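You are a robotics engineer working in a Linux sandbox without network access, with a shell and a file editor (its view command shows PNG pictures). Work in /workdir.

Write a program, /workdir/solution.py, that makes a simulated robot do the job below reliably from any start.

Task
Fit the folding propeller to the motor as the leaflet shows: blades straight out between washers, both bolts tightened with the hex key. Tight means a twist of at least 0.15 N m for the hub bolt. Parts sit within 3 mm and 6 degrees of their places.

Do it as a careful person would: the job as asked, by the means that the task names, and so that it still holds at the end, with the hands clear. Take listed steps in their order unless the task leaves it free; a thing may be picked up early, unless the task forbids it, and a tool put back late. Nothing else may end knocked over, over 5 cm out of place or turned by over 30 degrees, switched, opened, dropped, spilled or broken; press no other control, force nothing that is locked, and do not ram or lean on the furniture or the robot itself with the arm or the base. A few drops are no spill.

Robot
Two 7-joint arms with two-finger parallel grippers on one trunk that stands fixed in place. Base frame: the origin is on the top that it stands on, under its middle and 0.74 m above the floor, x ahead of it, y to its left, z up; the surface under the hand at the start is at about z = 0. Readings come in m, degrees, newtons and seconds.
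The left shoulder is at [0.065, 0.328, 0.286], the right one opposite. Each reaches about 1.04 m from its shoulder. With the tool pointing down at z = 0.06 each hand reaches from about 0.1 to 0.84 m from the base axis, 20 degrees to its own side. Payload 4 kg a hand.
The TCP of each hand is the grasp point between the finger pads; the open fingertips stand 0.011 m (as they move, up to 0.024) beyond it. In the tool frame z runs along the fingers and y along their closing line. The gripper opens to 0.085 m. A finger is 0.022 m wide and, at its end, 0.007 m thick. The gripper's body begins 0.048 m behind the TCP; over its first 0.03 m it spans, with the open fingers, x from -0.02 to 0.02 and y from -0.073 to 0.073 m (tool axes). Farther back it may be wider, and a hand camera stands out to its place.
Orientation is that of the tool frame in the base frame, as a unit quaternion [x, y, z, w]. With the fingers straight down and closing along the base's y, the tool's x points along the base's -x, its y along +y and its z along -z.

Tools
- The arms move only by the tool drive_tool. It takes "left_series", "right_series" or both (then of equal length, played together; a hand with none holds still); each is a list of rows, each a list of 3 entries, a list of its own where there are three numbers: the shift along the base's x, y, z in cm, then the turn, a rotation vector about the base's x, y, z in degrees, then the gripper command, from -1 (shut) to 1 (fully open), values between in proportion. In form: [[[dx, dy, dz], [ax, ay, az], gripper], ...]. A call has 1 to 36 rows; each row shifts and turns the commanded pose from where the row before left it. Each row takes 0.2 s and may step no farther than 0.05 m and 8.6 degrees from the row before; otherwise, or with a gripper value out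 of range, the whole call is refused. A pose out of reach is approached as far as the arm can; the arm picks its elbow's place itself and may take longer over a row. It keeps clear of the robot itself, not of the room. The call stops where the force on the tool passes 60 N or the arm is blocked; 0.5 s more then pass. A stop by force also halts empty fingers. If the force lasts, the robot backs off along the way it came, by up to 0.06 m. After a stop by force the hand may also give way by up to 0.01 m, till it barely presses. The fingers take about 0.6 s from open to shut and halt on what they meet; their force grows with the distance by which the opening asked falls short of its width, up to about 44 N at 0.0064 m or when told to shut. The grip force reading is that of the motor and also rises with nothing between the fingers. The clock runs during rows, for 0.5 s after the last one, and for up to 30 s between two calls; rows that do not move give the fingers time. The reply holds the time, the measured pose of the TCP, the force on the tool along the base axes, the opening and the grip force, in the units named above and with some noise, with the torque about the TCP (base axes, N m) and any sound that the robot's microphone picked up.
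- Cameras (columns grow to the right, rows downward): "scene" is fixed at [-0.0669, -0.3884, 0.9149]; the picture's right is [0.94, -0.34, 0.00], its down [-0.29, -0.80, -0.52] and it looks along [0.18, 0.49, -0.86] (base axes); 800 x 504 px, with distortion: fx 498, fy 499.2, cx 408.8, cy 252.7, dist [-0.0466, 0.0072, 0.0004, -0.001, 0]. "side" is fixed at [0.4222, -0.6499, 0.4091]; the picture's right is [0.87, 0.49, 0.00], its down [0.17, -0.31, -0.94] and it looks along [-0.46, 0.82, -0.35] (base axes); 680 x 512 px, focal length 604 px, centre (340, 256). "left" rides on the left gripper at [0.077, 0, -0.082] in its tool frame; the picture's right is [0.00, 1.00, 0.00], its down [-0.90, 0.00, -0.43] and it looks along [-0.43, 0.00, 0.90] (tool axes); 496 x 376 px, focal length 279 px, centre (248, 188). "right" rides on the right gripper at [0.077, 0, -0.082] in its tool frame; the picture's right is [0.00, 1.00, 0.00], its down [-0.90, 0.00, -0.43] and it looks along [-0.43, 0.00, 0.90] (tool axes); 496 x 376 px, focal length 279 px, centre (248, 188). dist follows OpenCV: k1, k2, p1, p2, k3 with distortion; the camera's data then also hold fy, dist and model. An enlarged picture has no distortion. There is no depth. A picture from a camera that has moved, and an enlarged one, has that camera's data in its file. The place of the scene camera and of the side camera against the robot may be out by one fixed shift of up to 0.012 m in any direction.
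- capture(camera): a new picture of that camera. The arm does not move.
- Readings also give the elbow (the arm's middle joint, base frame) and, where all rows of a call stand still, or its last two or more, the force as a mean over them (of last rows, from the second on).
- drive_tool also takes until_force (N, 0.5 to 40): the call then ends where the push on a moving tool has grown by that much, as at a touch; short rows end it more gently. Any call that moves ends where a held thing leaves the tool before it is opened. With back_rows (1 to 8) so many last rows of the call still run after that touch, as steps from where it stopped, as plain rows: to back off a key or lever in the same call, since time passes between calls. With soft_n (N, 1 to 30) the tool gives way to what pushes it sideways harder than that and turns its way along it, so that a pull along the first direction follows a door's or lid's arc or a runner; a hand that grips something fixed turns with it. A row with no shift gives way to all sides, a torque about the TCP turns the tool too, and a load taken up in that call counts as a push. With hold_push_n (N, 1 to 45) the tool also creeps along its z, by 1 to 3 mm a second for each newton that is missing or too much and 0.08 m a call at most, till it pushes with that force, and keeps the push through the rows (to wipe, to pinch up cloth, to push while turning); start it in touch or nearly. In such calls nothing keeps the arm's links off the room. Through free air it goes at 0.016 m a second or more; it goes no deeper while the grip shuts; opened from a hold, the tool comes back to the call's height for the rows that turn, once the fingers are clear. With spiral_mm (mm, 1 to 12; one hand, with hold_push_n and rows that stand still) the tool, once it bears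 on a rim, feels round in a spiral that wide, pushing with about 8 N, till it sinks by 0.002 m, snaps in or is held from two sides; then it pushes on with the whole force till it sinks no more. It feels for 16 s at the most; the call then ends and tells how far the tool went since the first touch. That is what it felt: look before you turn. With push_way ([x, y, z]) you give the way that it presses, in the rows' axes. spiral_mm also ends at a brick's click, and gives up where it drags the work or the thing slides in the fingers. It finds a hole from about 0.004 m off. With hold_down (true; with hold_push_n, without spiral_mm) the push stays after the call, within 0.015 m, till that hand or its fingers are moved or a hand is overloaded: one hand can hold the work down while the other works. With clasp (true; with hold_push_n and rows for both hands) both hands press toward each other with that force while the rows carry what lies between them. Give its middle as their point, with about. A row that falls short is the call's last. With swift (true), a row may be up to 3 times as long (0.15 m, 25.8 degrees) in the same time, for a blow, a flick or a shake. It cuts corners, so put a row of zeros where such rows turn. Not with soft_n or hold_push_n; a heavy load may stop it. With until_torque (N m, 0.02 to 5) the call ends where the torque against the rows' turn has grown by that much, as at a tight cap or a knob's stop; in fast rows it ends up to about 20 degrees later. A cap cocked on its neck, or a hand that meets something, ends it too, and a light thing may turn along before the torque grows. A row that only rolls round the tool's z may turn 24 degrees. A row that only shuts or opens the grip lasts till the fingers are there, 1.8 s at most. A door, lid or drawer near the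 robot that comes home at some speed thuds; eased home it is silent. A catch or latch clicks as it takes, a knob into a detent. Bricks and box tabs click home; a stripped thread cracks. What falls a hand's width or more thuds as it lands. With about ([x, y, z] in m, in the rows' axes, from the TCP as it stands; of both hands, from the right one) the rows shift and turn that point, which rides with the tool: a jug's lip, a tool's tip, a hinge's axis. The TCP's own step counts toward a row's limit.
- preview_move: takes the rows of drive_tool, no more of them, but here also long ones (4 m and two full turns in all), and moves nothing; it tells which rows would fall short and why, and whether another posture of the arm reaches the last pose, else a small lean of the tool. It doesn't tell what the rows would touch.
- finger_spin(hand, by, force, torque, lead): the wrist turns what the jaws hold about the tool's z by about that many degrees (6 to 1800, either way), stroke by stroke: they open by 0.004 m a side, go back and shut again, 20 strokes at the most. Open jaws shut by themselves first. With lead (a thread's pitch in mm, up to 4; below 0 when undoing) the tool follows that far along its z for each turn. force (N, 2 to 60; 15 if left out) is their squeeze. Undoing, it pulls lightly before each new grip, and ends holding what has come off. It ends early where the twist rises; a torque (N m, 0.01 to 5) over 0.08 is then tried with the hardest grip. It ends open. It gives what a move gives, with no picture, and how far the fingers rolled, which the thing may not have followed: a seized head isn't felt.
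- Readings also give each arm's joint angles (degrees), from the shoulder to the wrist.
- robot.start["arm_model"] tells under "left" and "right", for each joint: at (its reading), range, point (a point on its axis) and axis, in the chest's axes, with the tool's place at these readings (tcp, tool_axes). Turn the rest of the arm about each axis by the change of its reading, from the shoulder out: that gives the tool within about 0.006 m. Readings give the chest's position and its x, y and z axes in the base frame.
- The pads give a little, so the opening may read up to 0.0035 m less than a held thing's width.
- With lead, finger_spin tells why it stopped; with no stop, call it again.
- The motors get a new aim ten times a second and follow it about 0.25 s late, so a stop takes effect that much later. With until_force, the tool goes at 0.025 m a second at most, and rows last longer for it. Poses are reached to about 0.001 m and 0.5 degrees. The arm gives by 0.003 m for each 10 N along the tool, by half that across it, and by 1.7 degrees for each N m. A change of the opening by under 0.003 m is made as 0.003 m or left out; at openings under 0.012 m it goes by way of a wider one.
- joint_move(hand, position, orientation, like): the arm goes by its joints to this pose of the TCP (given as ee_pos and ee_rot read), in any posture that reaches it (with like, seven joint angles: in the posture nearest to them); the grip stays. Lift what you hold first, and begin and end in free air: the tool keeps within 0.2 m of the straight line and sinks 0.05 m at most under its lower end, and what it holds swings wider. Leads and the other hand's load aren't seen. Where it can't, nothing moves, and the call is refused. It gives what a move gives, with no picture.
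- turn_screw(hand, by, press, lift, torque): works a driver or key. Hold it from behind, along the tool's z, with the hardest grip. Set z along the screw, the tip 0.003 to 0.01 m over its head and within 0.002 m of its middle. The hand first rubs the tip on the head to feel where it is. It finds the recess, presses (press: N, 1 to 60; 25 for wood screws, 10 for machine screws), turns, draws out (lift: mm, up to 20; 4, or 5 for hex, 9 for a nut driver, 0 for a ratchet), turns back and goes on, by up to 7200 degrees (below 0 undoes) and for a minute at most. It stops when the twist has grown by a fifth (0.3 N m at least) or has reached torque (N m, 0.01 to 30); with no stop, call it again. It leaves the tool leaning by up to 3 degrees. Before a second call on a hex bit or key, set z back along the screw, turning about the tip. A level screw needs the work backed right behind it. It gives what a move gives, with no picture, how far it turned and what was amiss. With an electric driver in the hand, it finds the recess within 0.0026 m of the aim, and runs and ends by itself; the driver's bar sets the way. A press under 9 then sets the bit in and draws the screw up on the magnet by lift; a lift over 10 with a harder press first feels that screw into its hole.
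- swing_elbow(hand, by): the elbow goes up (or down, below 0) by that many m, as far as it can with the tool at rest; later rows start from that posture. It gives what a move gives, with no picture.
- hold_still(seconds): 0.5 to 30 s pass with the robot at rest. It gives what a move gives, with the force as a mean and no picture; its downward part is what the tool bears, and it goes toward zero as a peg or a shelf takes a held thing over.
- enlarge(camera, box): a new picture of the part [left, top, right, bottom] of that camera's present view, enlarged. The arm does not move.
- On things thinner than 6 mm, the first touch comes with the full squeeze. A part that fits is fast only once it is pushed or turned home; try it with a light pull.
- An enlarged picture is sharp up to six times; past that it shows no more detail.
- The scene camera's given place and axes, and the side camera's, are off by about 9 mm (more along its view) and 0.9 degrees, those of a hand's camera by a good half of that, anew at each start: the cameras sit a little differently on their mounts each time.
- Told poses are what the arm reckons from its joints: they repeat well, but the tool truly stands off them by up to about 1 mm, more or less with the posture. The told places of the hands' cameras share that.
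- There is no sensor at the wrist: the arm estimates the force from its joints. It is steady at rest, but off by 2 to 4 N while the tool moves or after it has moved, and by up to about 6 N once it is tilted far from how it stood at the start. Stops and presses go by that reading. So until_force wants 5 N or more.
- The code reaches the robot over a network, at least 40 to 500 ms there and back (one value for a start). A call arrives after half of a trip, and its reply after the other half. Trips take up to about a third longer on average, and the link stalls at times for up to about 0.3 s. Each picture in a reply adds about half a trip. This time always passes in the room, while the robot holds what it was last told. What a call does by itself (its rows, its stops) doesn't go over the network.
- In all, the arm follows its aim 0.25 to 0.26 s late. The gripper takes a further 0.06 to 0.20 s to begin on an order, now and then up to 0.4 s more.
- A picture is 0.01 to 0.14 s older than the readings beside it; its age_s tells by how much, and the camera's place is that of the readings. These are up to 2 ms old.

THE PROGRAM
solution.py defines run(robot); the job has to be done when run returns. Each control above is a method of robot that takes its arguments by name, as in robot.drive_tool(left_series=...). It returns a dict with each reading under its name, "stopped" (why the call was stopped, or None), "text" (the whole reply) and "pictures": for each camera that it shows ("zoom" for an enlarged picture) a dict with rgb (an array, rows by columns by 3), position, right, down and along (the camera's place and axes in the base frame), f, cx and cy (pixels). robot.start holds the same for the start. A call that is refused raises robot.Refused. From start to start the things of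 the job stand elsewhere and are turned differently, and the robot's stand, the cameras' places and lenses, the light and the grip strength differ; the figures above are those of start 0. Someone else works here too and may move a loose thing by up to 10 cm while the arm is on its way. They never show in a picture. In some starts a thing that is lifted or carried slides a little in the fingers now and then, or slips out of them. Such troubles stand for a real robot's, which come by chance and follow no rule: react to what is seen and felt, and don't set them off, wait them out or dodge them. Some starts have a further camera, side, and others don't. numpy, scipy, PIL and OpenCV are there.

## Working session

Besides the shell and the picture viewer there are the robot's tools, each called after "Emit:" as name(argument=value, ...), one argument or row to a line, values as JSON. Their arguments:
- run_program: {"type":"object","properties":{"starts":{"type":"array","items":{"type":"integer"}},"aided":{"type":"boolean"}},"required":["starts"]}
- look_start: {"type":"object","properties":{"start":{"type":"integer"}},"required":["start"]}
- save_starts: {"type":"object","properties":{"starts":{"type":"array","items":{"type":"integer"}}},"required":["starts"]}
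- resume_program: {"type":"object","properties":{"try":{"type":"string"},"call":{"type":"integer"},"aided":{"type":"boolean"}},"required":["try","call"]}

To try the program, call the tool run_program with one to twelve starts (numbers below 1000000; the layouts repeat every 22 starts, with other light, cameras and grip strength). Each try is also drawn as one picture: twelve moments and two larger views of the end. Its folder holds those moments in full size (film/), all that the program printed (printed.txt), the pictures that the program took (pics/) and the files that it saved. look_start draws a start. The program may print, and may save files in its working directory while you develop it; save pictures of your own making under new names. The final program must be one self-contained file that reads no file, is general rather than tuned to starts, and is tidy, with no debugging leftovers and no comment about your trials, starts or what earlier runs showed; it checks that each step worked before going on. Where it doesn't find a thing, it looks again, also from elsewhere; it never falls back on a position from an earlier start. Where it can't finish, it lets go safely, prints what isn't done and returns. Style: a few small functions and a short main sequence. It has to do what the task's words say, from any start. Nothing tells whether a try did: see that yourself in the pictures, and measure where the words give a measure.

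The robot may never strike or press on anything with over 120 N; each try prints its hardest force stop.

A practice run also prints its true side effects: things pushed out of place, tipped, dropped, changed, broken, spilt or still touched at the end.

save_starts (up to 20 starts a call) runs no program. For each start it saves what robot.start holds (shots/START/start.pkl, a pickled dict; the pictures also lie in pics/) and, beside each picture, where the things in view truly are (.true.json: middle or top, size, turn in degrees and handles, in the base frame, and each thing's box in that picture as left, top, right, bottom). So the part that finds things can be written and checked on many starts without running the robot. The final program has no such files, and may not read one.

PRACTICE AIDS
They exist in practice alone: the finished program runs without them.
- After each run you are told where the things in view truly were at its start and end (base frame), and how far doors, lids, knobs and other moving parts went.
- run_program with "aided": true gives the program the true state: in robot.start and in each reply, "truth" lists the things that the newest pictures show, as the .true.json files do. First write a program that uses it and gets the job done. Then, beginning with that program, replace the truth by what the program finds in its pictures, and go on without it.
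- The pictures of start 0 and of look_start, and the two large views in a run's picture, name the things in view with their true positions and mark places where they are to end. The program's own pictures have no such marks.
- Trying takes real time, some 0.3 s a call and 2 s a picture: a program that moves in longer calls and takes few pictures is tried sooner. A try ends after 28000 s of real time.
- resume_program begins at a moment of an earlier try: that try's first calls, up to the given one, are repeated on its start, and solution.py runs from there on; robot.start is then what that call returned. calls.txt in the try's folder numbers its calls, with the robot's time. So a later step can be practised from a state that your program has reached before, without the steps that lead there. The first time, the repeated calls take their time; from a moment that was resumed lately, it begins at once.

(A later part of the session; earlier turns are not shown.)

```bash
cd /workdir/dev; cat src/f_planning.py
```

```text
# ---------------------------------------------------------------- planning

RISE = 60.0         # each pick and each placing begins this far above its pose
LOOKING = 46.0      # there the fingers open this wide, for the camera to see between them
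TILTS = (0, 15, 25, 35, 45, -15, -30)
STEEP = (45, 50, 55)        # the tilts for a part that is to be turned over
TIP_IN_SIGHT = ((0, -15), (-10, -15), (-8, -8), (0, -25))       # place along the key's handle, and tilt

# in_hand: the part's pose in the tool's frame; drop: how far above its seat the part is let go;
# delve: how much further the fingertips feel for the ground, where the part is too thin to be caught above it
Grasp = namedtuple("Grasp", "in_hand width opening drop merit delve", defaults=[0])
Stop = namedtuple("Stop", "merit arm grasp pose posture")       # pose: the part's, turned as the hand meets it
Move = namedtuple("Move", "merit first second")                 # the stops at which a part is picked and set down


def finest(options):
    """The option of the highest merit, or None."""
    return max(filter(None, options), key=lambda option: option[0], default=None)


def grasp(point, yaw, tilt, sink, width, merit=0.0, spare=12.0, drop=0.0, inward=None, part=at()):
    """Fingers either side of a point. Their lowest corner is sink below it, and inward from it along their tips."""
    sine, cosine = abs(np.sin(np.radians(tilt))), np.cos(np.radians(tilt))
    inward = inward or min(11.0, 0.5 * sink / max(sine, 1e-6))
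    contact = (np.sign(tilt) * (inward - 11), 0, finger_reach(width) - (sink - inward * sine) / cosine)
    tool = at(*point, yaw) @ pointing_down(tilt) @ at(*np.negative(contact))
    merit -= abs(tilt - 25) / 8 + 4 * (tilt < 0) + max(10 - spare, 0) / 2
    return Grasp(inv(tool) @ part, width, width + spare, drop, merit)


def raising_grasps(height, yaw, width):
    """Slanted grasps of a bolt or the key, at a height on it, that clear the ground both while it lies and when it stands."""
    for tilt, spare in product((45, 50, 55, 60, -30, -35, -40, -45), (10, 6)):
        inward, merit = 22 - 5 / np.cos(np.radians(tilt)), -abs(abs(tilt - 10) - 45) / 3
        yield grasp((0, 0, height), yaw, tilt, inward * abs(np.sin(np.radians(tilt))), width, merit, spare, 1.5, inward)


def shifting_grasps():
    """Grasps of a lying bolt: across its head, end to end, and across its shank."""
    for way, tilt, spare in product((0, 180), (*TILTS, 55), (10, 6)):
        inward = np.clip(90 / (abs(tilt) + 1), 3, 11)
        for skew in (0, -25, 25):
            yield grasp((6, 0, 13), way + skew, tilt, 11, 13, -abs(skew) / 4, spare + abs(skew) / 12, 0, inward, BOLT_LYING)
        yield grasp((0, 0, 13), way + 90, tilt, 11.5, BOLT_LONG, -2, spare, 0, inward, BOLT_LYING)
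        if tilt == 0:
            yield grasp((-10.5, 0, 10.5), way, tilt, 8.5, 8, -2, spare, part=BOLT_LYING)


def grasps(shape, start, goal):
    """The ways to hold a part that is to go from one pose to another."""
    if shape is WASHER:
        on_peg = abs(start[2, 3] - PEGS[0][2, 3]) < 1 or slant(start) > 10
        return ([grasp((0, 0, WASHER_THICK), 0, tilt, 4.5, 30, drop=3) for tilt in TILTS if on_peg] +
                [grasp((0, 0, WASHER_THICK), 0, tilt, 1.9, 30, 2 * (tilt == 0) - 2, 7, 3, 0.5)._replace(delve=6)
                 for tilt in (0, 25, 35, 45, -30)])
    if shape is BLADE:
        if slant(goal) > 90:
            return [grasp((0, 0, ROOT_THICK), 180, tilt, 7, 32) for tilt in STEEP]
        by_root = [grasp((0, 0, ROOT_THICK), way + skew, tilt, 6, 32, -abs(skew) / 10, spare)
                   for way, skew, tilt, spare in product((0, 180), (0, -20, 20), TILTS, (12, 6))]
        return by_root + [grasp((x, 0, 6), way, tilt, 12, 41, -2, drop=8)
                          for way, tilt, x in product((0, 180), TILTS, (75, 110)) if goal[2, 3] == 0]
    if shape is PLATE and slant(goal) > 90:
        return [grasp((-22, 0, PLATE_THICK), 180, tilt, 6.5, 34) for tilt in STEEP]
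    if shape is PLATE:
        return [grasp((x, 0, PLATE_THICK), 0, tilt, 5, 34, -abs(x) / 8, spare)
                for x, tilt, spare in product((0, -18, 18), TILTS, (12, 6))]
    if slant(start) < 30 and shape is BOLT:
        return [grasp((0, 0, BOLT_LONG), 0, tilt, 7, 13) for tilt in TILTS]
    if slant(start) < 30:
        return [grasp((x, 0, KEY_LONG), 0, tilt, 20, 18, x / 5) for x, tilt in TIP_IN_SIGHT]
    if slant(goal) < 30:
        return list(raising_grasps(SHANK + 1.5, 0, 13) if shape is BOLT else raising_grasps(66, 90, 6.5))
    if shape is BOLT:
        return list(shifting_grasps())
    return [grasp((-5, 0, 10), way, tilt, 8, 6.5, part=KEY_LYING) for way, tilt in product((0, 180), TILTS)]


def effort(a, b):
    """What it takes from a merit to go from one posture to another."""
    return np.abs(a - b) @ (1, 1, 1, 1, 1, 1, 0.3) / 60


def postures_for(space, poses, gap):
    """The postures at poses[0] from which the hand can pass through all the poses, each after its merit.

    A merit is 0 at best. After setbacks, chance has a say in it, so that the next plan is another one.
    """
    chain, boxes = space.arm.chain, hand_boxes(gap)
    clearance = 9.0
    for T in poses[::-1]:
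        clearance = min(clearance, space.for_hand(T, boxes) if T[2, 2] < 0 else 0)
        if clearance < 0.5:
            return []
    sequence = [chain.postures(T) for T in poses]
    if any(postures is None for postures in sequence):
        return []
    slack = np.min([chain.slack(postures) for postures in sequence], 0)
    jump = np.abs(np.diff(sequence, axis=0)).max((0, 2), initial=0)
    rows = np.flatnonzero((slack > 4) & (jump < 45))
    if len(rows) == 0:
        return []
    links = np.min([space.for_links(postures[rows], boxes) for postures in (sequence[0], sequence[-1])], 0)
    elbow = chain.forward(sequence[0])[1][:, 3, 2]
    merits = np.minimum(slack[rows] - 20, 0) / 4 + np.minimum(links - FAR, 0) / 5 + (elbow[rows] - elbow.max()) / 40
    merits += np.sqrt(clearance) - 3 - 3 * (sequence[0][rows, 5] < 0) - 3 * (sequence[0][rows, 1] < 0)
    return list(zip(merits[links >= 2] - space.room.setbacks * DICE.random(), sequence[0][rows[links >= 2]]))


def way_on(shape, T, grip):
    """Where the hand can't just let go of a part at the pose T and rise: its poses before it opens, and after."""
    tool = T @ inv(grip.in_hand)
    if shape is BLADE and slant(T) > 90:        # the blade swings down about its tip, turning between the fingers
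        swung = [T @ at(BLADE_LONG) @ pose(turn=(0, angle, 0)) @ at(-BLADE_LONG) for angle in (11, 22, 33, 44)]
        return [at(*(S - T)[:3, 3]) @ tool for S in swung], []
    if shape is KEY and slant(T) < 30 and grip.width < 10:      # the fingers are under its handle
        return [], [tool @ at(z=-back) for back in (35, 70)]
    return [], []


def stops_at(space, shape, T, grip):
    """Ways for a hand to meet a part at the pose T with this grasp. Those near one that has failed rank low."""
    def strain(turned):
        wrist = put(turned @ inv(grip.in_hand), (0, 0, -space.arm.chain.lengths[2]))
        return abs(norm(wrist - space.arm.chain.shoulder) - 420) + DICE.normal(0, 20 * space.room.setbacks)

    def by_turn():
        turns, askew = [T @ at(yaw=spin) for spin in shape.spins], 0.13 if shape.spins is ROUND else 0.7
        failed = [miss.pose @ inv(miss.grasp.in_hand) for miss in space.room.misses]
        for turned in sorted((S for S in turns if abs(S[2, :3] @ grip.in_hand[1, :3]) < askew), key=strain):
            tools = [at(z=z) @ turned @ inv(grip.in_hand) for z in (RISE, RISE / 2, 0)]
            found = postures_for(space, sum(way_on(shape, turned, grip), tools), grip.opening)
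            if found and space.for_hand(tools[0], hand_boxes(LOOKING)) > 0:
                doubt = 4 * sum(norm(step_between(tools[-1], S)) < 20 for S in failed)
                yield [Stop(merit + grip.merit - doubt, space.arm, grip, turned, posture) for merit, posture in found]
                if max(merit for merit, _ in found) - doubt > -1.5:
                    return

    case = (T.tobytes(), grip.in_hand.tobytes(), grip.opening)
    if case not in space.known:
        space.known[case] = sum(islice(by_turn(), 6), [])
    return space.known[case]


def best_move(spaces, shape, start, goal):
    """The best move of a part from one pose to another, by either arm, or None."""
    best, choices = None, product(spaces, grasps(shape, start, goal))
    for space, grip in sorted(choices, key=lambda choice: (-choice[1].merit, -choice[0].arm.busy)):
        if best and 2 * grip.merit < best.merit + 6:
            break
        firsts = stops_at(space, shape, start, grip)
        for second in firsts and stops_at(space, shape, at(z=grip.drop) @ goal, grip):
            merits = [first.merit for first in firsts] - effort(np.array([first.posture for first in firsts]), second.posture)
            best = finest([best, Move(merits.max() + second.merit, firsts[merits.argmax()], second)])
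    return best


def resting_places(room, thing):
    """Free places on the table where a part can be put down to be taken anew, the near and roomy ones first."""
    places = [at(*DICE.uniform((40, -850, 0, 0), (400, 850, 0, 360))) @ LYING.get(thing.shape, at()) for _ in range(6000)]
    places = [T for T in places if 40 < put(T, thing.shape.points[-1])[0] < 400]
    rooms, corners = room.room_round(thing, places), thing.shape.points[::40]
    merits = [min(free, 60) - distance(T, thing.pose) / 15 + DICE.normal(0, 15) for T, free in zip(places, rooms)]
    return [places[i] for i in np.argsort(merits)[::-1] if rooms[i] > 20 and min(map(room.from_edge, put(places[i], corners))) > 45][:60]


def on_end(shape, place):
    """The pose in which a blade or the plate stands on its end, past the upright, and will fall on a place turned over."""
    T = place @ at(shape.points[:, 0].max()) @ pose(turn=(0, 68, 0)) @ at(-shape.points[:, 0].max()) @ pose(turn=(180, 0, 0))
    return at(z=-put(T, shape.points)[:, 2].min()) @ T


def plan_move(room, thing, goals):
    """A move that takes a part to the first of the goals that it can, or else to a place on the way. Or None."""
    def to_goal(start):
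        return next(filter(None, (best_move(spaces, thing.shape, start, goal) for goal in goals)), None)

    spaces, relays = [Space(room, arm, without=thing) for arm in room.arms], []
    if (direct := to_goal(thing.pose)) or thing.shape in LYING and not thing.is_fallen():
        return direct
    for place in resting_places(room, thing):
        there = best_move(spaces, thing.shape, thing.pose, place)
        if onward := there and to_goal(place):
            relays.append(there._replace(merit=there.merit + onward.merit))
        if len(relays) == 4:
            break
    return finest(relays)


def open_shifts(room, thing):
    """The shifts by which a part can be dragged without meeting anything, those that end in the open first."""
    points = put(thing.pose, thing.shape.points)
    balls = np.vstack([MAST, *(arm.chain.column() for arm in room.arms), *(t.balls(0) for t in room.things if t is not thing)])
    heights_over = balls[:, 2] - points[:, 2].min()
    low, high = balls[(heights_over > 1) & (heights_over - balls[:, 3] < np.ptp(points[:, 2]) + 5)], balls[heights_over > 15]

    def gap(shift, some):
        return (cdist(points[::5, :2] + shift[:2], some[:, :2]) - some[:, 3]).min(initial=150)

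    shifts = [shift for shift in np.vstack([circle(length, 0, corners=16) for length in (25, 60)])
              if min(map(room.from_edge, points[::9] + shift)) > min(35, *map(room.from_edge, points[::9]))
              and min(gap(share * shift, low) for share in np.linspace(0.1, 1, 10)) > min(gap(0 * shift, low), 4) - 1]
    return sorted(shifts, key=lambda shift: DICE.normal(0, 3 * room.setbacks) - gap(shift, high))


def plan_drag(room, thing):
    """An arm, its posture, the pose in which its shut fingertips press on a part, and the shift that frees the part.

    The hand goes in by the way on which it comes out, so that it can reach under a blade.
    """
    top = thing.middle() * (1, 1, 0) + (0, 0, put(thing.pose, thing.shape.points)[:, 2].max())
    tools = [inv(grasp(top, yaw, tilt, 0, 0).in_hand) for yaw, tilt in product(ROUND, (0, 20, 35, 45, 55))]
    tools += [at(*-13 * tool[:2, 2]) @ tool for tool in tools if thing.shape is WASHER]         # on its near edge
    spaces = [Space(room, arm, without=thing) for arm in room.arms]
    ways = [(space, tool) for space, tool in product(spaces, tools) if postures_for(space, [tool], 0)]
    for shift in open_shifts(room, thing):
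        path = np.array([at(*shift[:2] * share, z) for share, z in ((1, RISE), (1, 25), (1, 0), (0.5, 0), (0, 6), (0, 0))])
        if best := finest((merit, space.arm, posture, tool, shift)
                          for space, tool in ways for merit, posture in postures_for(space, path @ tool, 0)):
            return best[1:]
    raise Trouble(f"neither arm can get at a {thing.shape.name}")


def plan_swing(room, blade, goal):
    """An arm, its posture, and the tool poses in which it lifts a blade over its rest's lip and turns it about its post."""
    askew = heading((inv(goal) @ blade.pose)[:, 0])
    start = at(*(goal - blade.pose)[:3, 3]) @ blade.pose
    raised = [goal @ at(yaw=yaw) @ pose(turn=(0, -3.5, 0)) for yaw in np.linspace(askew, 0, int(abs(askew) / 6) + 2)]
    spaces, options = [Space(room, arm, without=blade) for arm in room.arms], []
    for space, x, way, tilt in product(spaces, (75, 100), (0, 180), TILTS):
        grip = grasp((x, 0, 6), way, tilt, 12, 41, spare=19)
        tools = [T @ inv(grip.in_hand) for T in (at(z=RISE) @ start, start, *raised, goal, at(z=RISE) @ goal)]
        options += [(merit + grip.merit, space.arm, posture, tools) for merit, posture in postures_for(space, tools, 60)]
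    if not options:
        raise Trouble("neither arm can get at a blade")
    return finest(options)[1:]


def steadied(arm, postures, rows):
    """Postures near the given ones in which the held part's pose has these third rows: its slant and its height."""
    held = arm.chain.forward(postures)[0] @ arm.in_hand
    up = (held[:, :3, :3] @ rows[:, :3, None])[..., 0]
    axes = np.cross(up, (0, 0, 1)) + 1e-9
    lean = np.arctan2(norm(axes, axis=1), up[:, 2]) / norm(axes, axis=1)
    held[:, :3, :3], held[:, 2, 3] = Rotation.from_rotvec(axes * lean[:, None]).as_matrix() @ held[:, :3, :3], rows[:, 3]
    return arm.chain.polished(postures, held @ inv(arm.in_hand), 4)


def leg(arm, a, b, steady):
    """Postures from a to b, straight in the joints or, if steady, evenly in the held part's slant and height."""
    postures = np.linspace(a, b, int(np.abs(b - a) @ (9, 9, 7, 7, 5, 5, 3) / 15) + 2)
    if not steady:
        return postures
    first, last = arm.chain.forward(np.array([a, b]))[0] @ arm.in_hand
    return steadied(arm, postures, np.linspace(first[2], last[2], len(postures)))


def route(space, start, goal, steady):
    """Legs that lead from one posture to another through free space, or None."""
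    def free(a, b):
        postures = leg(arm, a, b, steady)
        return np.abs(np.diff(postures, axis=0)).max() < 12 and space.on_the_way(postures) >= least

    def shortened(path):
        reach = next((i for i in range(len(path) - 1, 1, -1) if free(path[0], path[i])), 1)
        return [leg(arm, path[0], path[reach], steady)] + (shortened(path[reach:]) if reach + 1 < len(path) else [])

    arm, trees = space.arm, [[[start]], [[goal]]]       # each tree a list of paths from its root
    least = min(0.0, *(space.on_the_way(posture[None]) for posture in (start, goal))) - 0.5
    for attempt in range(300 if steady else 600):
        grown, other = trees[attempt % 2], trees[1 - attempt % 2]
        path = grown[0]
        if attempt:
            aim = start + DICE.random() * (goal - start) + DICE.normal(0, 15 + attempt / 12, 7)
            path = min(grown, key=lambda p: norm(p[-1] - aim))
            aim = path[-1] + (aim - path[-1]) * min(1, DICE.uniform(15, 60) / norm(aim - path[-1]))
            if steady:
                row = (arm.chain.forward(grown[0][0][None])[0] @ arm.in_hand)[:, 2]
                aim = steadied(arm, aim[None], row + (0, 0, 0, DICE.uniform(0, 30 + attempt)))[0]
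            if not free(path[-1], aim):
                continue
            path = path + [aim]
            grown.append(path)
        back = min(other, key=lambda p: norm(p[-1] - path[-1]))
        if free(path[-1], back[-1]):
            whole = path + back[::-1]
            return shortened(whole[::-1] if attempt % 2 else whole)
    return None


def waypoints(chain, postures):
    """Those postures of a leg between which the joints can go straight, and the tool does nearly so."""
    tools, direct = (chain.forward(p)[0] for p in (postures, np.linspace(postures[0], postures[-1], len(postures))))
    half = len(postures) // 2
    stray = (norm(direct - tools, axis=1) @ (50, 50, 50, 1)).max()
    bulge = norm(direct[half, :3, 3] - direct[[0, -1], :3, 3].mean(0))
    if half < 2 or stray < 18 and bulge < 35 and np.abs(postures[-1] - postures[0]).max() < 130:
        return [postures[-1]]
    return waypoints(chain, postures[:half + 1]) + waypoints(chain, postures[half:])


def travel(room, arm, goal):
    """Takes an arm to a posture, after parking the other one. What it holds is carried level where that can be."""
    other = room.other(arm)
    if goal is not PARKED and other.busy:
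        travel(room, other, PARKED)
    for _ in range(4):
        space = Space(room, arm, 15, other.joints, arm.part)
        legs = arm.part and route(space, arm.joints, goal, True) or route(space, arm.joints, goal, False)
        if not legs:
            break
        with suppress(arm.robot.Refused):
            for posture in [posture for postures in legs for posture in waypoints(arm.chain, postures)]:
                if stopped := arm.swing(posture):
                    raise Trouble(f"the {arm.side} arm was stopped on its way: {stopped}")
            return
    raise Trouble(f"the {arm.side} arm finds no free way")
```

```bash
cd /workdir/dev; cat src/b_shapes.py src/e_room.py
```

```text
# ---------------------------------------------------------------- shapes

POST = 27.0         # from the motor's axis to each post
REST = 177.0        # from the motor's axis to each blade rest
BAR_TOP, POST_TOP, RIG_TOP = 52.0, 70.3, 8.0
TRAY_TOP, SLEEVE_TOP, TUBE_TOP = 5.0, 12.5, 45.0
WASHER_THICK, ROOT_THICK, PLATE_THICK = 2.5, 10.0, 8.0
SHANK, BOLT_LONG, PITCH = 12.0, 20.0, 1.25
BLADE_LONG, KEY_LONG = 234.5, 122.0
PEGS = [at(x, y, 15.0) for x in (-103, -150) for y in (-25, 25)]     # in the tray's frame
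SLEEVES = [at(-60, y, TRAY_TOP) for y in (-25, 25)]
HOLES = [at(x, 0, 1) for x in (POST, -POST)]                         # in the clamp plate's frame


class Shape:
    """A rigid thing, as convex solids, and the edges and colours by which a picture shows it.

    rims: closed edges, each with 1 if it is brighter inside, -1 if darker, 0 if either.
    outlined: the solids whose silhouette counts as an edge too, each with the same kind of number.
    paint: pairs of a colour and points that show it. A search begins from the first colour.
    spins: the turns about z that leave the thing looking the same.
    """

    def __init__(self, name, solids=(), rims=(), outlined=(), paint=(), spins=(0,), spacing=3.0):
        self.name, self.solids, self.rims, self.outlined = name, solids, rims, outlined
        self.paint, self.spins = paint, spins
        self.boxes = bounds(solids) if solids else None
        self.points = np.vstack([skin(s, spacing) for s in solids]) if solids else None

    def placed(self, T):
        return [put(T, s) for s in self.solids]


def blade_solids():
    """The root ring, then the airfoil between stations of x, half chord, half thickness, twist and height."""
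    stations = [(13, 10.7, 3, 0, 6), (35, 12.1, 2.7, 7, 6), (60, 20, 2.5, 17, 6.3), (90, 22, 2.2, 15, 6),
                (130, 20, 1.9, 11, 5.3), (170, 16.6, 1.5, 8, 4.6), (207, 12.2, 1.2, 4, 4.2),
                (227.5, 8, 1, 3, 4), (234.5, 3.3, 0.8, 3, 4)]
    cuts = [put(pose((x, 0, z), (twist, 0, 0)), circle(1, 0, corners=12)[:, ::-1] * (0, chord, thick))
            for x, chord, thick, twist, z in stations]
    return [rod(16, 0, ROOT_THICK)] + [np.vstack(pair) for pair in zip(cuts, cuts[1:])]


def rig_solids():
    """The base plate, the motor with its bar and posts, and the blade rests with their lips."""
    motor = [block((-200, 200), (-52, 52), (RIG_TOP - 1, RIG_TOP)), rod(46, RIG_TOP, 42),
             block((-8, 8), (-54, 54), (RIG_TOP, 30))]
    bar = [prism(oval(BAR_TOP), 42)] + [rod(6.5, BAR_TOP, POST_TOP, x) for x in (-POST, POST)]
    rests = [block((x - 8, x + 8), (-26, 26), (RIG_TOP, 54)) for x in (-REST, REST)]
    lips = [block((x - 8, x + 8), (y - 2, y + 2), (54, 60)) for x in (-REST, REST) for y in (-24, 24)]
    return motor + bar + rests + lips


def tray_solids():
    """The base plate, the key's tube, the washers' pegs and the bolts' sleeves."""
    pegs = [rod(6.5, TRAY_TOP, 18, *T[:2, 3]) for T in PEGS]
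    sleeves = [rod(6.5, TRAY_TOP, SLEEVE_TOP, *T[:2, 3]) for T in SLEEVES]
    return [block((-180, 30), (-51.8, 51.8), (TRAY_TOP - 1, TRAY_TOP)), rod(6.5, TRAY_TOP, TUBE_TOP)] + pegs + sleeves


def frame(xs, ys, z):
    return block(xs, ys, (z,))[[0, 1, 3, 2]]


def leaflet_face(heights, ys):
    return np.array([(0.7 * z, y, z) for z in heights for y in ys], float)


ROUND = tuple(range(0, 360, 15))
BOLT_SOLIDS = [rod(6.5, SHANK, BOLT_LONG), np.vstack([rod(3.7, 1.8, SHANK), circle(2.2, 0)])]
KEY_SOLIDS = [rounded(block((-35, 35), (-4, 4), (KEY_LONG - 13, KEY_LONG - 5)), 5), prism(circle(3.46, KEY_LONG - 18, corners=6), 0)]
ALONG = np.linspace(-1, 1, 9)
BOLT_LYING = pose((-BOLT_LONG / 2, 0, 6.5), (0, 90, 0))             # on its side, the head toward +x
BOLT_TIPPED = pose((-9.6, 0, 3.1), (0, 74.5, 0))                    # the same, with the tip on the ground
BLADE_ROLLED = pose((0, 0, 2.2), (-12.5, 2.5, 0))                   # how a blade seems to rest when it lies upside down
KEY_LYING = pose((-85, 0, 3.0), (0, 87, 0)) @ at(yaw=90)            # the same, with the handle flat

WASHER = Shape("washer", [rod(15, 0, WASHER_THICK)], spins=ROUND,
               rims=[(circle(15, WASHER_THICK), 1), (circle(7, WASHER_THICK), -1)],
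               paint=[("light", circle(11, WASHER_THICK)), ("shade", circle(18, 0))])
BLADE = Shape("blade", blade_solids(), outlined=[(solid, 0) for solid in blade_solids()[1:]], spacing=4,
              rims=[(circle(6.9, ROOT_THICK), 0), (circle(16, ROOT_THICK), 0)],
              paint=[("orange", block((209, 216, 223), (-4, 4), (5,))), ("dark", circle(11, ROOT_THICK, corners=8)),
                     ("dark", block(120 + 75 * ALONG, (-9, 0, 9), (6,)))])
PLATE = Shape("clamp plate", [prism(oval(PLATE_THICK), 0)], spins=(0, 180),
              rims=[(oval(PLATE_THICK), 0)] + [(circle(4.3, PLATE_THICK, x), 0) for x in (-POST, POST)],
              paint=[("red", block(34 * ALONG, (-10, 10), (PLATE_THICK,))), ("red", block((-39, 39), (-3, 3), (PLATE_THICK,)))])
BOLT = Shape("bolt", BOLT_SOLIDS, outlined=[(solid, 1) for solid in BOLT_SOLIDS], spins=ROUND, spacing=2,
             rims=[(circle(6.45, BOLT_LONG), 0)],
             paint=[("light", np.vstack([block((0,), (-4, 0, 4), (14, 16, 18)), block((0,), (-2, 0, 2), (3, 6, 9))])),
                    ("shade", np.vstack([block((0,), (-8.5, 8.5), (13, 16, 19)), block((0,), (-6, 6), (3, 6, 9))]))])
KEY = Shape("hex key", KEY_SOLIDS, outlined=list(zip(KEY_SOLIDS, (0, -1))), spins=(0, 180),
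            paint=[("blue", block(35 * ALONG, (-4, 4), (KEY_LONG - 3,)))])
RIG = Shape("motor", rig_solids(), spacing=4,
            rims=[(frame((-200, 200), (-52, 52), RIG_TOP), 0), (oval(BAR_TOP), 1)],
            paint=[("yellow", block((x - 4, x + 4), 20 * ALONG, (54,))) for x in (-REST, REST)])
TRAY = Shape("tray", tray_solids(), rims=[(frame((-180, 30), (-51.8, 51.8), TRAY_TOP), 0)],
             paint=[("blue", block((-3, 3), (-3, 3), (TRAY_TOP + KEY_LONG - 3,))),
                    ("grey", block(-95 + 75 * ALONG, (-44, 0, 44), (TRAY_TOP,))),
                    ("green", block(-95 + 75 * ALONG, (-58, 58), (0,))),
                    ("grey", block((-176,), 8 * ALONG, (TRAY_TOP,))), ("green", block((-186,), 8 * ALONG, (0,)))])
LEAFLET = Shape("leaflet", [np.vstack([leaflet_face((0, 265), (-210, 210)), block((185,), (-210, 210), (0,))])], spacing=20,
                paint=[("grey", leaflet_face((3, 10, 25, 50), np.linspace(-206, 206, 22))),
                       ("grey", leaflet_face((4, 10, 20, 40, 70, 100), (-206, -190, 190, 206))),
                       ("green", block((-4, -12, -30), np.linspace(-206, 206, 22), (0,))),
                       ("green", block((-2, 3), (-260, -230, -214, 214, 230, 260), (0,)))])

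BLANK_FACE = Shape("underside", paint=[("red", block(12 * ALONG, 3.5 * ALONG, (PLATE_THICK,)))])     # where the plate says TOP
HEAD = Shape("bolt head", rims=[(circle(6.4, 0), 1)])
HELD_KEY = Shape("held key", KEY_SOLIDS, outlined=KEY.outlined + [(prism(circle(3.46, 5, corners=6), 0), -1)] * 3)  # tip weighs most
FALLEN_KEY = Shape("fallen key", KEY.placed(KEY_LYING), outlined=list(zip(KEY.placed(KEY_LYING), (0, -1))),
                   paint=[("blue", put(KEY_LYING, block(35 * ALONG, (6,), (KEY_LONG - 13, KEY_LONG - 5)))),
                          ("dark", put(KEY_LYING, block((0,), (0,), 50 + 45 * ALONG)))])

LYING = {BOLT: BOLT_LYING, KEY: KEY_LYING}      # things that are used upright
COUNT = {RIG: 1, TRAY: 1, KEY: 1, LEAFLET: 1, BLADE: 2, PLATE: 1, WASHER: 4, BOLT: 2}
MARKS = {       # what shows, from close by, where the seats on a thing are
    PLATE: PLATE,
    RIG: Shape("posts", rims=[(circle(4.7, POST_TOP, x), -1) for x in (-POST, POST)]),
    TRAY: Shape("bores", rims=[(circle(3.7, SLEEVE_TOP, *T[:2, 3]), -1) for T in SLEEVES] + [(circle(4.1, TUBE_TOP), -1)])}


def finger_reach(gap):
    """How far the fingertips stand beyond the TCP."""
    return np.interp(gap, (0, 21, 30, 42.4, 64.5, 85.3), (24, 24, 23.5, 22.3, 18, 11))


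def finger_solids(gap):
    """Pads, finger backs and lower links, in the tool's frame."""
    g, tip = gap / 2, finger_reach(gap)
    sizes = [(11, 6.5, 38, 0), (8, 13, 45, 6), (14, 31, 62, 39)]
    return [block((-x, x), (side * g, side * (g + thick)), (tip - back, tip - front))
            for x, thick, back, front in sizes for side in (-1, 1)]


def hand_boxes(gap):
    """The whole hand up to the wrist, in the tool's frame."""
    tip, wide = finger_reach(gap), 61 + 0.14 * gap
    waist = (gap / 2 + 31 + wide) / 2
    body = [block((-19, 19), (-waist, waist), (tip - 76, tip - 60)), block((-8, 8), (-wide, wide), (-92, tip - 74)),
            block((-19, 19), (-42, 42), (-100, -48)), block((-53, -30), (-16, 16), (-120, -81)),
            block((37, 97), (-14, 14), (-118, -82)), block((30, 79), (-44, 44), (-168, -134))]
    tubes = [(0, 0, -195, 0, 0, 65, 38), (0, 0, -295, 0, 0, 15, 46)]
    return np.vstack([bounds(finger_solids(gap) + body), tubes])


def pad_marks(gap):
    """The light flanks of both pads, as the hand's camera sees them."""
    tip = finger_reach(gap) - 3.8
    flanks = [block((11,), (s * (gap / 2 + 1.37), s * (gap / 2 + 6.38)), (tip - 33.8, tip)) for s in (-1, 1)]
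    return Shape("fingers", rims=[(flank[[0, 1, 3, 2]], 0) for flank in flanks])


MAST = np.vstack([beads((0, 0, -10), (0, 0, 15), 50), beads((0, 0, 50), (0, 0, 80), 42),
                  beads((-110, -18, 100), (55, -18, 100), 15), beads((-110, 18, 100), (55, 18, 100), 15),
                  beads((-10, 0, 110), (-170, 0, 730), 23), beads((-170, 0, 730), (-170, 0, 850), 25),
                  beads((-130, -60, 880), (-130, 60, 880), 90)])


# ---------------------------------------------------------------- room

FAR = 25.0                  # clearances beyond this are all alike
SELF_MARGIN = 13.0          # what the robot keeps between its own parts
ZONE = (-220.0, 560.0)      # the arms stay between these x
HEADROOM = 135.0            # upper arms and forearms stay above all that lies on the table


class Thing:
    """A shape at a pose."""

    def __init__(self, shape, T):
        self.shape, self.pose = shape, T
        self.step = None        # the step that has brought it to its seat
        self.face_up = True     # None while it is not known
        self.tight = False

    def solids(self):
        return self.shape.placed(self.pose)

    def middle(self):
        return put(self.pose, self.shape.points.mean(0))

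    def is_fallen(self):
        return self.shape in LYING and slant(self.pose) > 30

    def balls(self, margin):
        points = put(self.pose, self.shape.points)
        return np.c_[points, np.full(len(points), 20.0 if self.shape is LEAFLET else margin)]


class Room:
    """The arms, and all that is known to stand round them."""

    def __init__(self, robot):
        self.arms = [Arm(robot, "left"), Arm(robot, "right")]
        self.things = []
        self.table = None           # the corners of the top
        self.unknown = 285.0        # things not yet found may stand this high
        self.key_seat = None        # how the key stood in the tray at first
        self.misses = []            # the stops at which a hand has failed to take a part
        self.setbacks = 0           # failures since the last step that worked

    def every(self, shape):
        return [thing for thing in self.things if thing.shape is shape]

    def the(self, shape):
        return self.every(shape)[0]

    def other(self, arm):
        return self.arms[arm is self.arms[0]]

    def lacks(self, shape):
        return len(self.every(shape)) < COUNT[shape]

    def add(self, shape, poses):
        """Takes in new things at these poses, till none of that shape is lacking."""
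        poses = iter(poses)
        while self.lacks(shape) and (T := next(poses, None)) is not None:
            thing = Thing(shape, T)
            if all(norm(thing.middle() - known.middle()) > 12 for known in self.every(shape)):
                self.things.append(thing)

    def lies_open(self, thing):
        """Whether no other part is over a thing's middle."""
        offsets = np.vstack([other.balls(0)[:, :3] for other in self.things if other not in (thing, self.the(RIG))]) - thing.middle()
        return not ((norm(offsets[:, :2], axis=1) < 10) & (offsets[:, 2] > 0)).any()

    def misses_at(self, thing):
        return len([miss for miss in self.misses if distance(miss.pose, thing.pose) < 15])

    def solids(self, but=None):
        return [solid for thing in self.things if thing is not but for solid in thing.solids()]

    def room_round(self, thing, poses):
        """For each pose of a thing, how far it is, seen from above, from all others and from the table's edge."""
        def cells(points):
            return (points[..., :2] / 2 + 600).clip(0, 1199).astype(int)

        table = heights([np.c_[self.table[:, 0], np.ones(len(self.table))]], cells, (1200, 1200))
        bare = table * (heights(self.solids(but=thing) + self.robot_solids(), cells, (1200, 1200)) == 0)
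        spread = 2 * cv2.distanceTransform(bare.astype(np.uint8), cv2.DIST_L2, 3)
        return np.array([spread.T[tuple(cells(put(T, thing.shape.points[::9])).T)].min() for T in poses])

    def from_edge(self, point):
        """How far a point is inside the edge of the table."""
        return cv2.pointPolygonTest(self.table, (float(point[0]), float(point[1])), True)

    def on_table(self, point, margin=-10.0):
        return self.from_edge(point) > margin

    def robot_solids(self):
        """The parts of the robot that stand on the table."""
        columns = [rod(52, 0, 330, *arm.chain.shoulder[:2]) for arm in self.arms]
        return columns + [rod(52, 0, 45), block((-120, 67), (-32, 32), (85, 112)), rod(40, 0, 90)]


def box_clearance(T, boxes, balls, floor):
    """How far boxes in the frame T are from the balls and from a level floor. A gap to the floor is sure, and counts more."""
    lowest = (put(T, boxes[:, :3])[:, 2] - boxes[:, 3:6] @ abs(T[2, :3]) - boxes[:, 6]).min()
    balls = balls[balls[:, 2] + balls[:, 3] > lowest - FAR]
    local, sizes = (balls[:, :3] - T[:3, 3]) @ T[:3, :3], boxes[:, 3:6] + boxes[:, 6:]
    room = balls[:, 3:] + FAR
    near = ((local > (boxes[:, :3] - sizes).min(0) - room) & (local < (boxes[:, :3] + sizes).max(0) + room)).all(1)
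    return min(max(lowest - floor, 5 * (lowest - floor)), (box_distance(local[near], boxes) - balls[near, 3]).min(initial=FAR))


class Space:
    """The free space round one arm, with the other arm in a given posture."""

    def __init__(self, room, arm, margin=0.0, other=PARKED, without=None):
        self.room, self.arm, self.floor = room, arm, room.unknown if margin else 0.0
        self.known = {}     # stops that have been worked out
        robot = np.vstack([MAST, room.other(arm).chain.balls(other)]) + (0, 0, 0, SELF_MARGIN)
        things = [thing.balls(margin) for thing in room.things if thing is not without]
        self.column = arm.chain.column() + (0, 0, 0, SELF_MARGIN)
        self.balls = np.vstack([robot, self.column, *things])
        self.tall = np.vstack([robot, *(thing.balls(margin) for thing in room.every(LEAFLET))])

    def for_hand(self, T, boxes):
        x = put(T, boxes[:, :3])[:, 0]
        return min(box_clearance(T, boxes, self.balls, self.floor), x.min() - 40 - ZONE[0], ZONE[1] - 40 - x.max())

    def for_links(self, postures, boxes):
        """For each posture, the clearance of the upper arm and the forearm."""
        tools, pivots, _ = self.arm.chain.forward(postures)
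        links = self.arm.chain.links(pivots)
        middles, radii = links[..., :3], links[..., 3]

        def to_balls(balls):
            return (cdist(middles.reshape(-1, 3), balls[:, :3]) - balls[:, 3]).min(1).reshape(radii.shape)

        upper = (middles[:, :8] - tools[:, None, :3, 3]) @ tools[:, :3, :3]
        to_hand = box_distance(upper.reshape(-1, 3), boxes).reshape(-1, 8) - SELF_MARGIN
        x, z = middles[..., 0], middles[..., 2]
        around = np.minimum.reduce([to_balls(self.tall), x - ZONE[0], ZONE[1] - x, z - HEADROOM])
        return np.hstack([around - radii, to_hand - radii[:, :8], (to_balls(self.column) - radii)[:, 8:]]).min(1)

    def on_the_way(self, postures):
        """The least clearance of the arm, its hand and what it holds, over a row of postures."""
        arm, boxes = self.arm, hand_boxes(self.arm.gap)
        least = min(self.for_links(postures, boxes).min(), arm.chain.slack(postures).min())
        tools, pivots, _ = arm.chain.forward(postures)
        for T, links in zip(tools, arm.chain.links(pivots)):
            least = min(least, self.for_hand(T, boxes))
            if arm.part:
                balls = np.vstack([self.balls, links + (0, 0, 0, SELF_MARGIN)])
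                least = min(least, box_clearance(T @ arm.in_hand, arm.part.shape.boxes, balls, self.floor),
                            (self.room.from_edge(T[:, 3]) - 90) / 3)
            if least < -FAR:
                break
        return least
```

```bash
cd /workdir/dev; cat src/c_pictures.py
```

```text
# ---------------------------------------------------------------- pictures

Fit = namedtuple("Fit", "pose quality seen")    # quality: share of the edges in view that were found
HUES = {"red": (-14, 10, 0.55), "orange": (11, 33, 0.5), "yellow": (37, 60, 0.5), "green": (100, 160, 0.17),
        "blue": (205, 235, 0.45)}       # from, to, least saturation


class View:
    """One picture with the pose of its camera (x right, y down, z along the view)."""

    def __init__(self, picture, camera):
        self.rgb, self.camera = np.asarray(picture["rgb"]), camera
        self.focal, self.centre = picture["f"], np.array([picture["cx"], picture["cy"]]) - 0.5
        self.size = np.array(self.rgb.shape[1::-1])
        self.smooth = cv2.GaussianBlur(np.sqrt(self.rgb.astype(np.float32) * 255), (0, 0), 0.9)
        self.hand = []      # solids of the robot that stand in the way

    @cached_property
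    def colours(self):
        """For each colour, the pixels that show it."""
        hue, strength, value = cv2.split(cv2.cvtColor(cv2.blur(self.rgb, (2, 2)) / np.float32(255), cv2.COLOR_RGB2HSV))
        found = {name: ((hue - low) % 360 < high - low) & (strength > least) for name, (low, high, least) in HUES.items()}
        dark = value < 0.75 * np.median(value[found["green"]] if found["green"].any() else value)
        found.update(dark=dark & (strength < 0.25) & ~found["green"], grey=~dark & (strength < 0.17))
        return {name: pixels.astype(np.float32) for name, pixels in found.items()}

    def project(self, points):
        p = (points - self.camera[:3, 3]) @ self.camera[:3, :3]
        return p[..., :2] / np.maximum(p[..., 2:], 5) * self.focal + self.centre

    def ground(self, pixel, z):
        """The point at height z that a pixel shows."""
        ray = self.camera[:3, :3] @ np.r_[(pixel - self.centre) / self.focal, 1]
        return self.camera[:3, 3] + ray * (z - self.camera[2, 3]) / ray[2]

    def scale(self, point):
        """Pixels for each mm at a point."""
        return self.focal / max(5, (point - self.camera[:3, 3]) @ self.camera[:3, 2])

    def sample(self, image, pixels):
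        pixels = pixels.astype(np.float32)
        return cv2.remap(image, pixels[..., 0], pixels[..., 1], cv2.INTER_LINEAR, borderMode=cv2.BORDER_REPLICATE)

    def brightness(self, points):
        return self.sample(self.smooth, self.project(points)[None])[0].mean(1)

    def cover(self, solids, rim=3):
        """For each pixel, the top height of the solids that it shows, with a rim round them."""
        return cv2.dilate(heights(solids, self.project, self.size), np.ones((2 * rim + 1,) * 2, np.uint8))

    def shows(self, points, mask):
        """Which points are in the picture and not under something in the mask."""
        pixels = self.project(points)
        inside = ((pixels > 3) & (pixels < self.size - 4)).all(-1)
        column, row = np.moveaxis(np.where(inside[..., None], pixels, 0).astype(int), -1, 0)
        return inside & (mask[row, column] <= np.maximum(points[..., 2], 0))


def along_loop(view, T, loop, polarity):
    """Rows of point, outward direction in the picture and polarity, every few pixels round a loop."""
    pixels = view.project(put(T, loop)).clip(-3000, 3000)
    sides = np.roll(pixels, -1, 0) - pixels
    lengths = norm(sides, axis=1) + 1e-9
    ends = np.cumsum(lengths)
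    marks = np.arange(0.5, ends[-1], np.clip(ends[-1] / 60, 2, 5))
    i = np.searchsorted(ends, marks)
    share = 1 - (ends[i] - marks) / lengths[i]
    points = loop[i] + share[:, None] * (np.roll(loop, -1, 0)[i] - loop[i])
    way = np.sign(np.sum(pixels[:, 0] * sides[:, 1] - pixels[:, 1] * sides[:, 0]))
    return np.c_[points, way * sides[i, ::-1] * (1, -1) / lengths[i, None], np.full(len(i), polarity)]


def model_edges(view, shape, T, mask):
    """The edges of a shape at pose T that the view should show."""
    facing = not shape.solids or T[:3, 2] @ (view.camera[:3, 3] - T[:3, 3]) > 0.25 * distance(view.camera, T)
    rows = [along_loop(view, T, loop, polarity) for loop, polarity in shape.rims if facing]
    hulls = [view.project(put(T, solid)).astype(np.float32) for solid, _ in shape.outlined]
    whole = view.cover(shape.placed(T), 0) if hulls else None
    for (solid, polarity), pixels in zip(shape.outlined, hulls):
        edge = along_loop(view, T, solid[cv2.convexHull(pixels, returnPoints=False)[:, 0]], polarity)
        if len(edge):
            beyond = view.project(put(T, edge[:, :3])) + 3 * edge[:, 3:5]
            rows.append(edge[view.sample(whole, beyond[None])[0] == 0])
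    rows = np.vstack(rows + [np.zeros((0, 6))])
    return rows[view.shows(put(T, rows[:, :3]), mask)]


def contrast(change, polarity):
    """Edge strength from the colour change outward, counting only the right sense."""
    return norm(change, axis=-1) * (polarity * change.sum(-1) <= 0)


def nearest_edges(view, pixels, rows, span):
    """For each model point, the offset to the likeliest edge within span pixels, and its strength."""
    steps = np.arange(-span - 1.5, span + 1.6, 0.5)
    profile = view.sample(view.smooth, pixels[:, None] + steps[:, None] * rows[:, None, 3:5])
    power = contrast(profile[:, 4:] - profile[:, :-4], rows[:, 5:]) / 2
    left, middle, right, steps = power[:, :-2], power[:, 1:-1], power[:, 2:], steps[3:-3]
    peak = (middle >= left) & (middle > right)
    best = np.argmax(peak * np.sqrt(middle) * np.exp(-0.5 * (steps / span) ** 2), 1)
    a, b, c, is_peak = (v[np.arange(len(best)), best] for v in (left, middle, right, peak))
    return steps[best] + 0.25 * (a - c) / np.minimum(a - 2 * b + c, -1e-6), b * is_peak


def slide(view, shape, T, mask, reach):
    """Slides a shape over the picture by up to reach mm. Gives its best score and pose."""
    rows = model_edges(view, shape, T, mask)
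    if len(rows) < 12:
        return 0.0, T
    rows = rows[::len(rows) // 90 + 1]
    middle = put(T, rows[:, :3]).mean(0)
    span = reach * view.scale(middle)
    stride = max(1.0, span / 16)
    steps = np.arange(-int(span / stride), int(span / stride) + 1) * stride
    shifts = np.array(list(product(steps, steps)))
    pixels, across = view.project(put(T, rows[:, :3])) + shifts[:, None], rows[:, 3:5] * max(1.2, 0.75 * stride)
    change = view.sample(view.smooth, pixels + across) - view.sample(view.smooth, pixels - across)
    power = contrast(change, rows[:, 5])
    scores = (power / (power + 25)).mean(1) * (1 - 0.15 * (norm(shifts, axis=1) / max(span, 1)) ** 2)
    best = np.argmax(scores)
    ray = middle - view.camera[:3, 3]
    sideways = view.camera[:3, :2] @ shifts[best] / view.scale(middle)
    if ray[2] < -0.5 * norm(ray):
        sideways -= ray * sideways[2] / ray[2]
    return scores[best], at(*sideways) @ T


def refine(sights, shape, T, doubt):
    """Pulls a pose onto the edges in one or more views, each with its mask. doubt: its uncertainty, as a step."""
    def offsets(s):
        return np.hstack([(view.project(put(nudged(T, s), rows[:, :3])) * rows[:, 3:5]).sum(1) for view, rows in edges])

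    step, stiffness = np.zeros(6), np.diag(1 / np.square(doubt))
    for span in (6, 3, 2, None):
        S = nudged(T, step)
        edges = [(view, rows) for view, mask in sights if len(rows := model_edges(view, shape, S, mask)) >= 12]
        if not edges:
            return Fit(T, 0.0, 0)
        found, power = np.hstack([nearest_edges(view, view.project(put(S, rows[:, :3])), rows, span or 3) for view, rows in edges])
        if span is None:
            near = abs(found) < np.clip(0.3 * edges[0][0].scale(T[:3, 3]), 1.3, 2.5)
            return Fit(S, np.mean(near & (power > 2.5)), len(found))
        wanted = offsets(step) + found
        for _ in range(5):
            error = offsets(step) - wanted
            slope = np.stack([(offsets(step + d) - wanted - error) / 0.01 for d in 0.01 * np.eye(6)], 1)
            weight = power / (power + 6) / (1 + (error / (0.25 * span)) ** 2) * min(1, 60 / len(found)) * 2
            step = step - np.linalg.solve(slope.T * weight @ slope + stiffness,
                                          slope.T * weight @ error + stiffness @ step)


def match(view, shape, guesses, reach, doubt, hidden=()):
    """The best fit of a shape within reach mm of any of the guessed poses."""
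    mask = view.cover([*view.hand, *hidden])
    fits = (refine([(view, mask)], shape, slide(view, shape, T, mask, reach)[1], doubt) for T in guesses)
    return max(fits, key=lambda fit: fit.quality * min(fit.seen, 130))


def agreement(views, shape, poses):
    """For each of many poses, how well the colours in the views agree with the shape's paint."""
    shares, masks = [], [view.cover(view.hand, 5) for view in views]
    for colour, marks in shape.paint:
        points = marks @ poses[:, :3, :3].transpose(0, 2, 1) + poses[:, None, :3, 3]
        seen = np.array([view.shows(points, mask) for view, mask in zip(views, masks)])
        right = np.array([view.sample(view.colours[colour], view.project(points)) for view in views])
        shares.append((seen * right).sum((0, 2)) / np.maximum(seen.sum((0, 2)), 0.5 * len(marks)))
    return np.mean(shares, 0)


def best_painted(views, shape, poses, spread):
    """The pose near any of the given ones, within a step of about the spread, that agrees best with the colours."""
    for scale in (1, 0.5, 0.25, 0.1):
        best = np.array(poses)[np.argsort(agreement(views, shape, np.array(poses)))[-20:]]
        poses = [nudged(T, DICE.normal(0, scale, 6) * spread) for T in best for _ in range(20)] + list(best)
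    scores = agreement(views, shape, np.array(poses))
    return scores.max(), poses[np.argmax(scores)]
```

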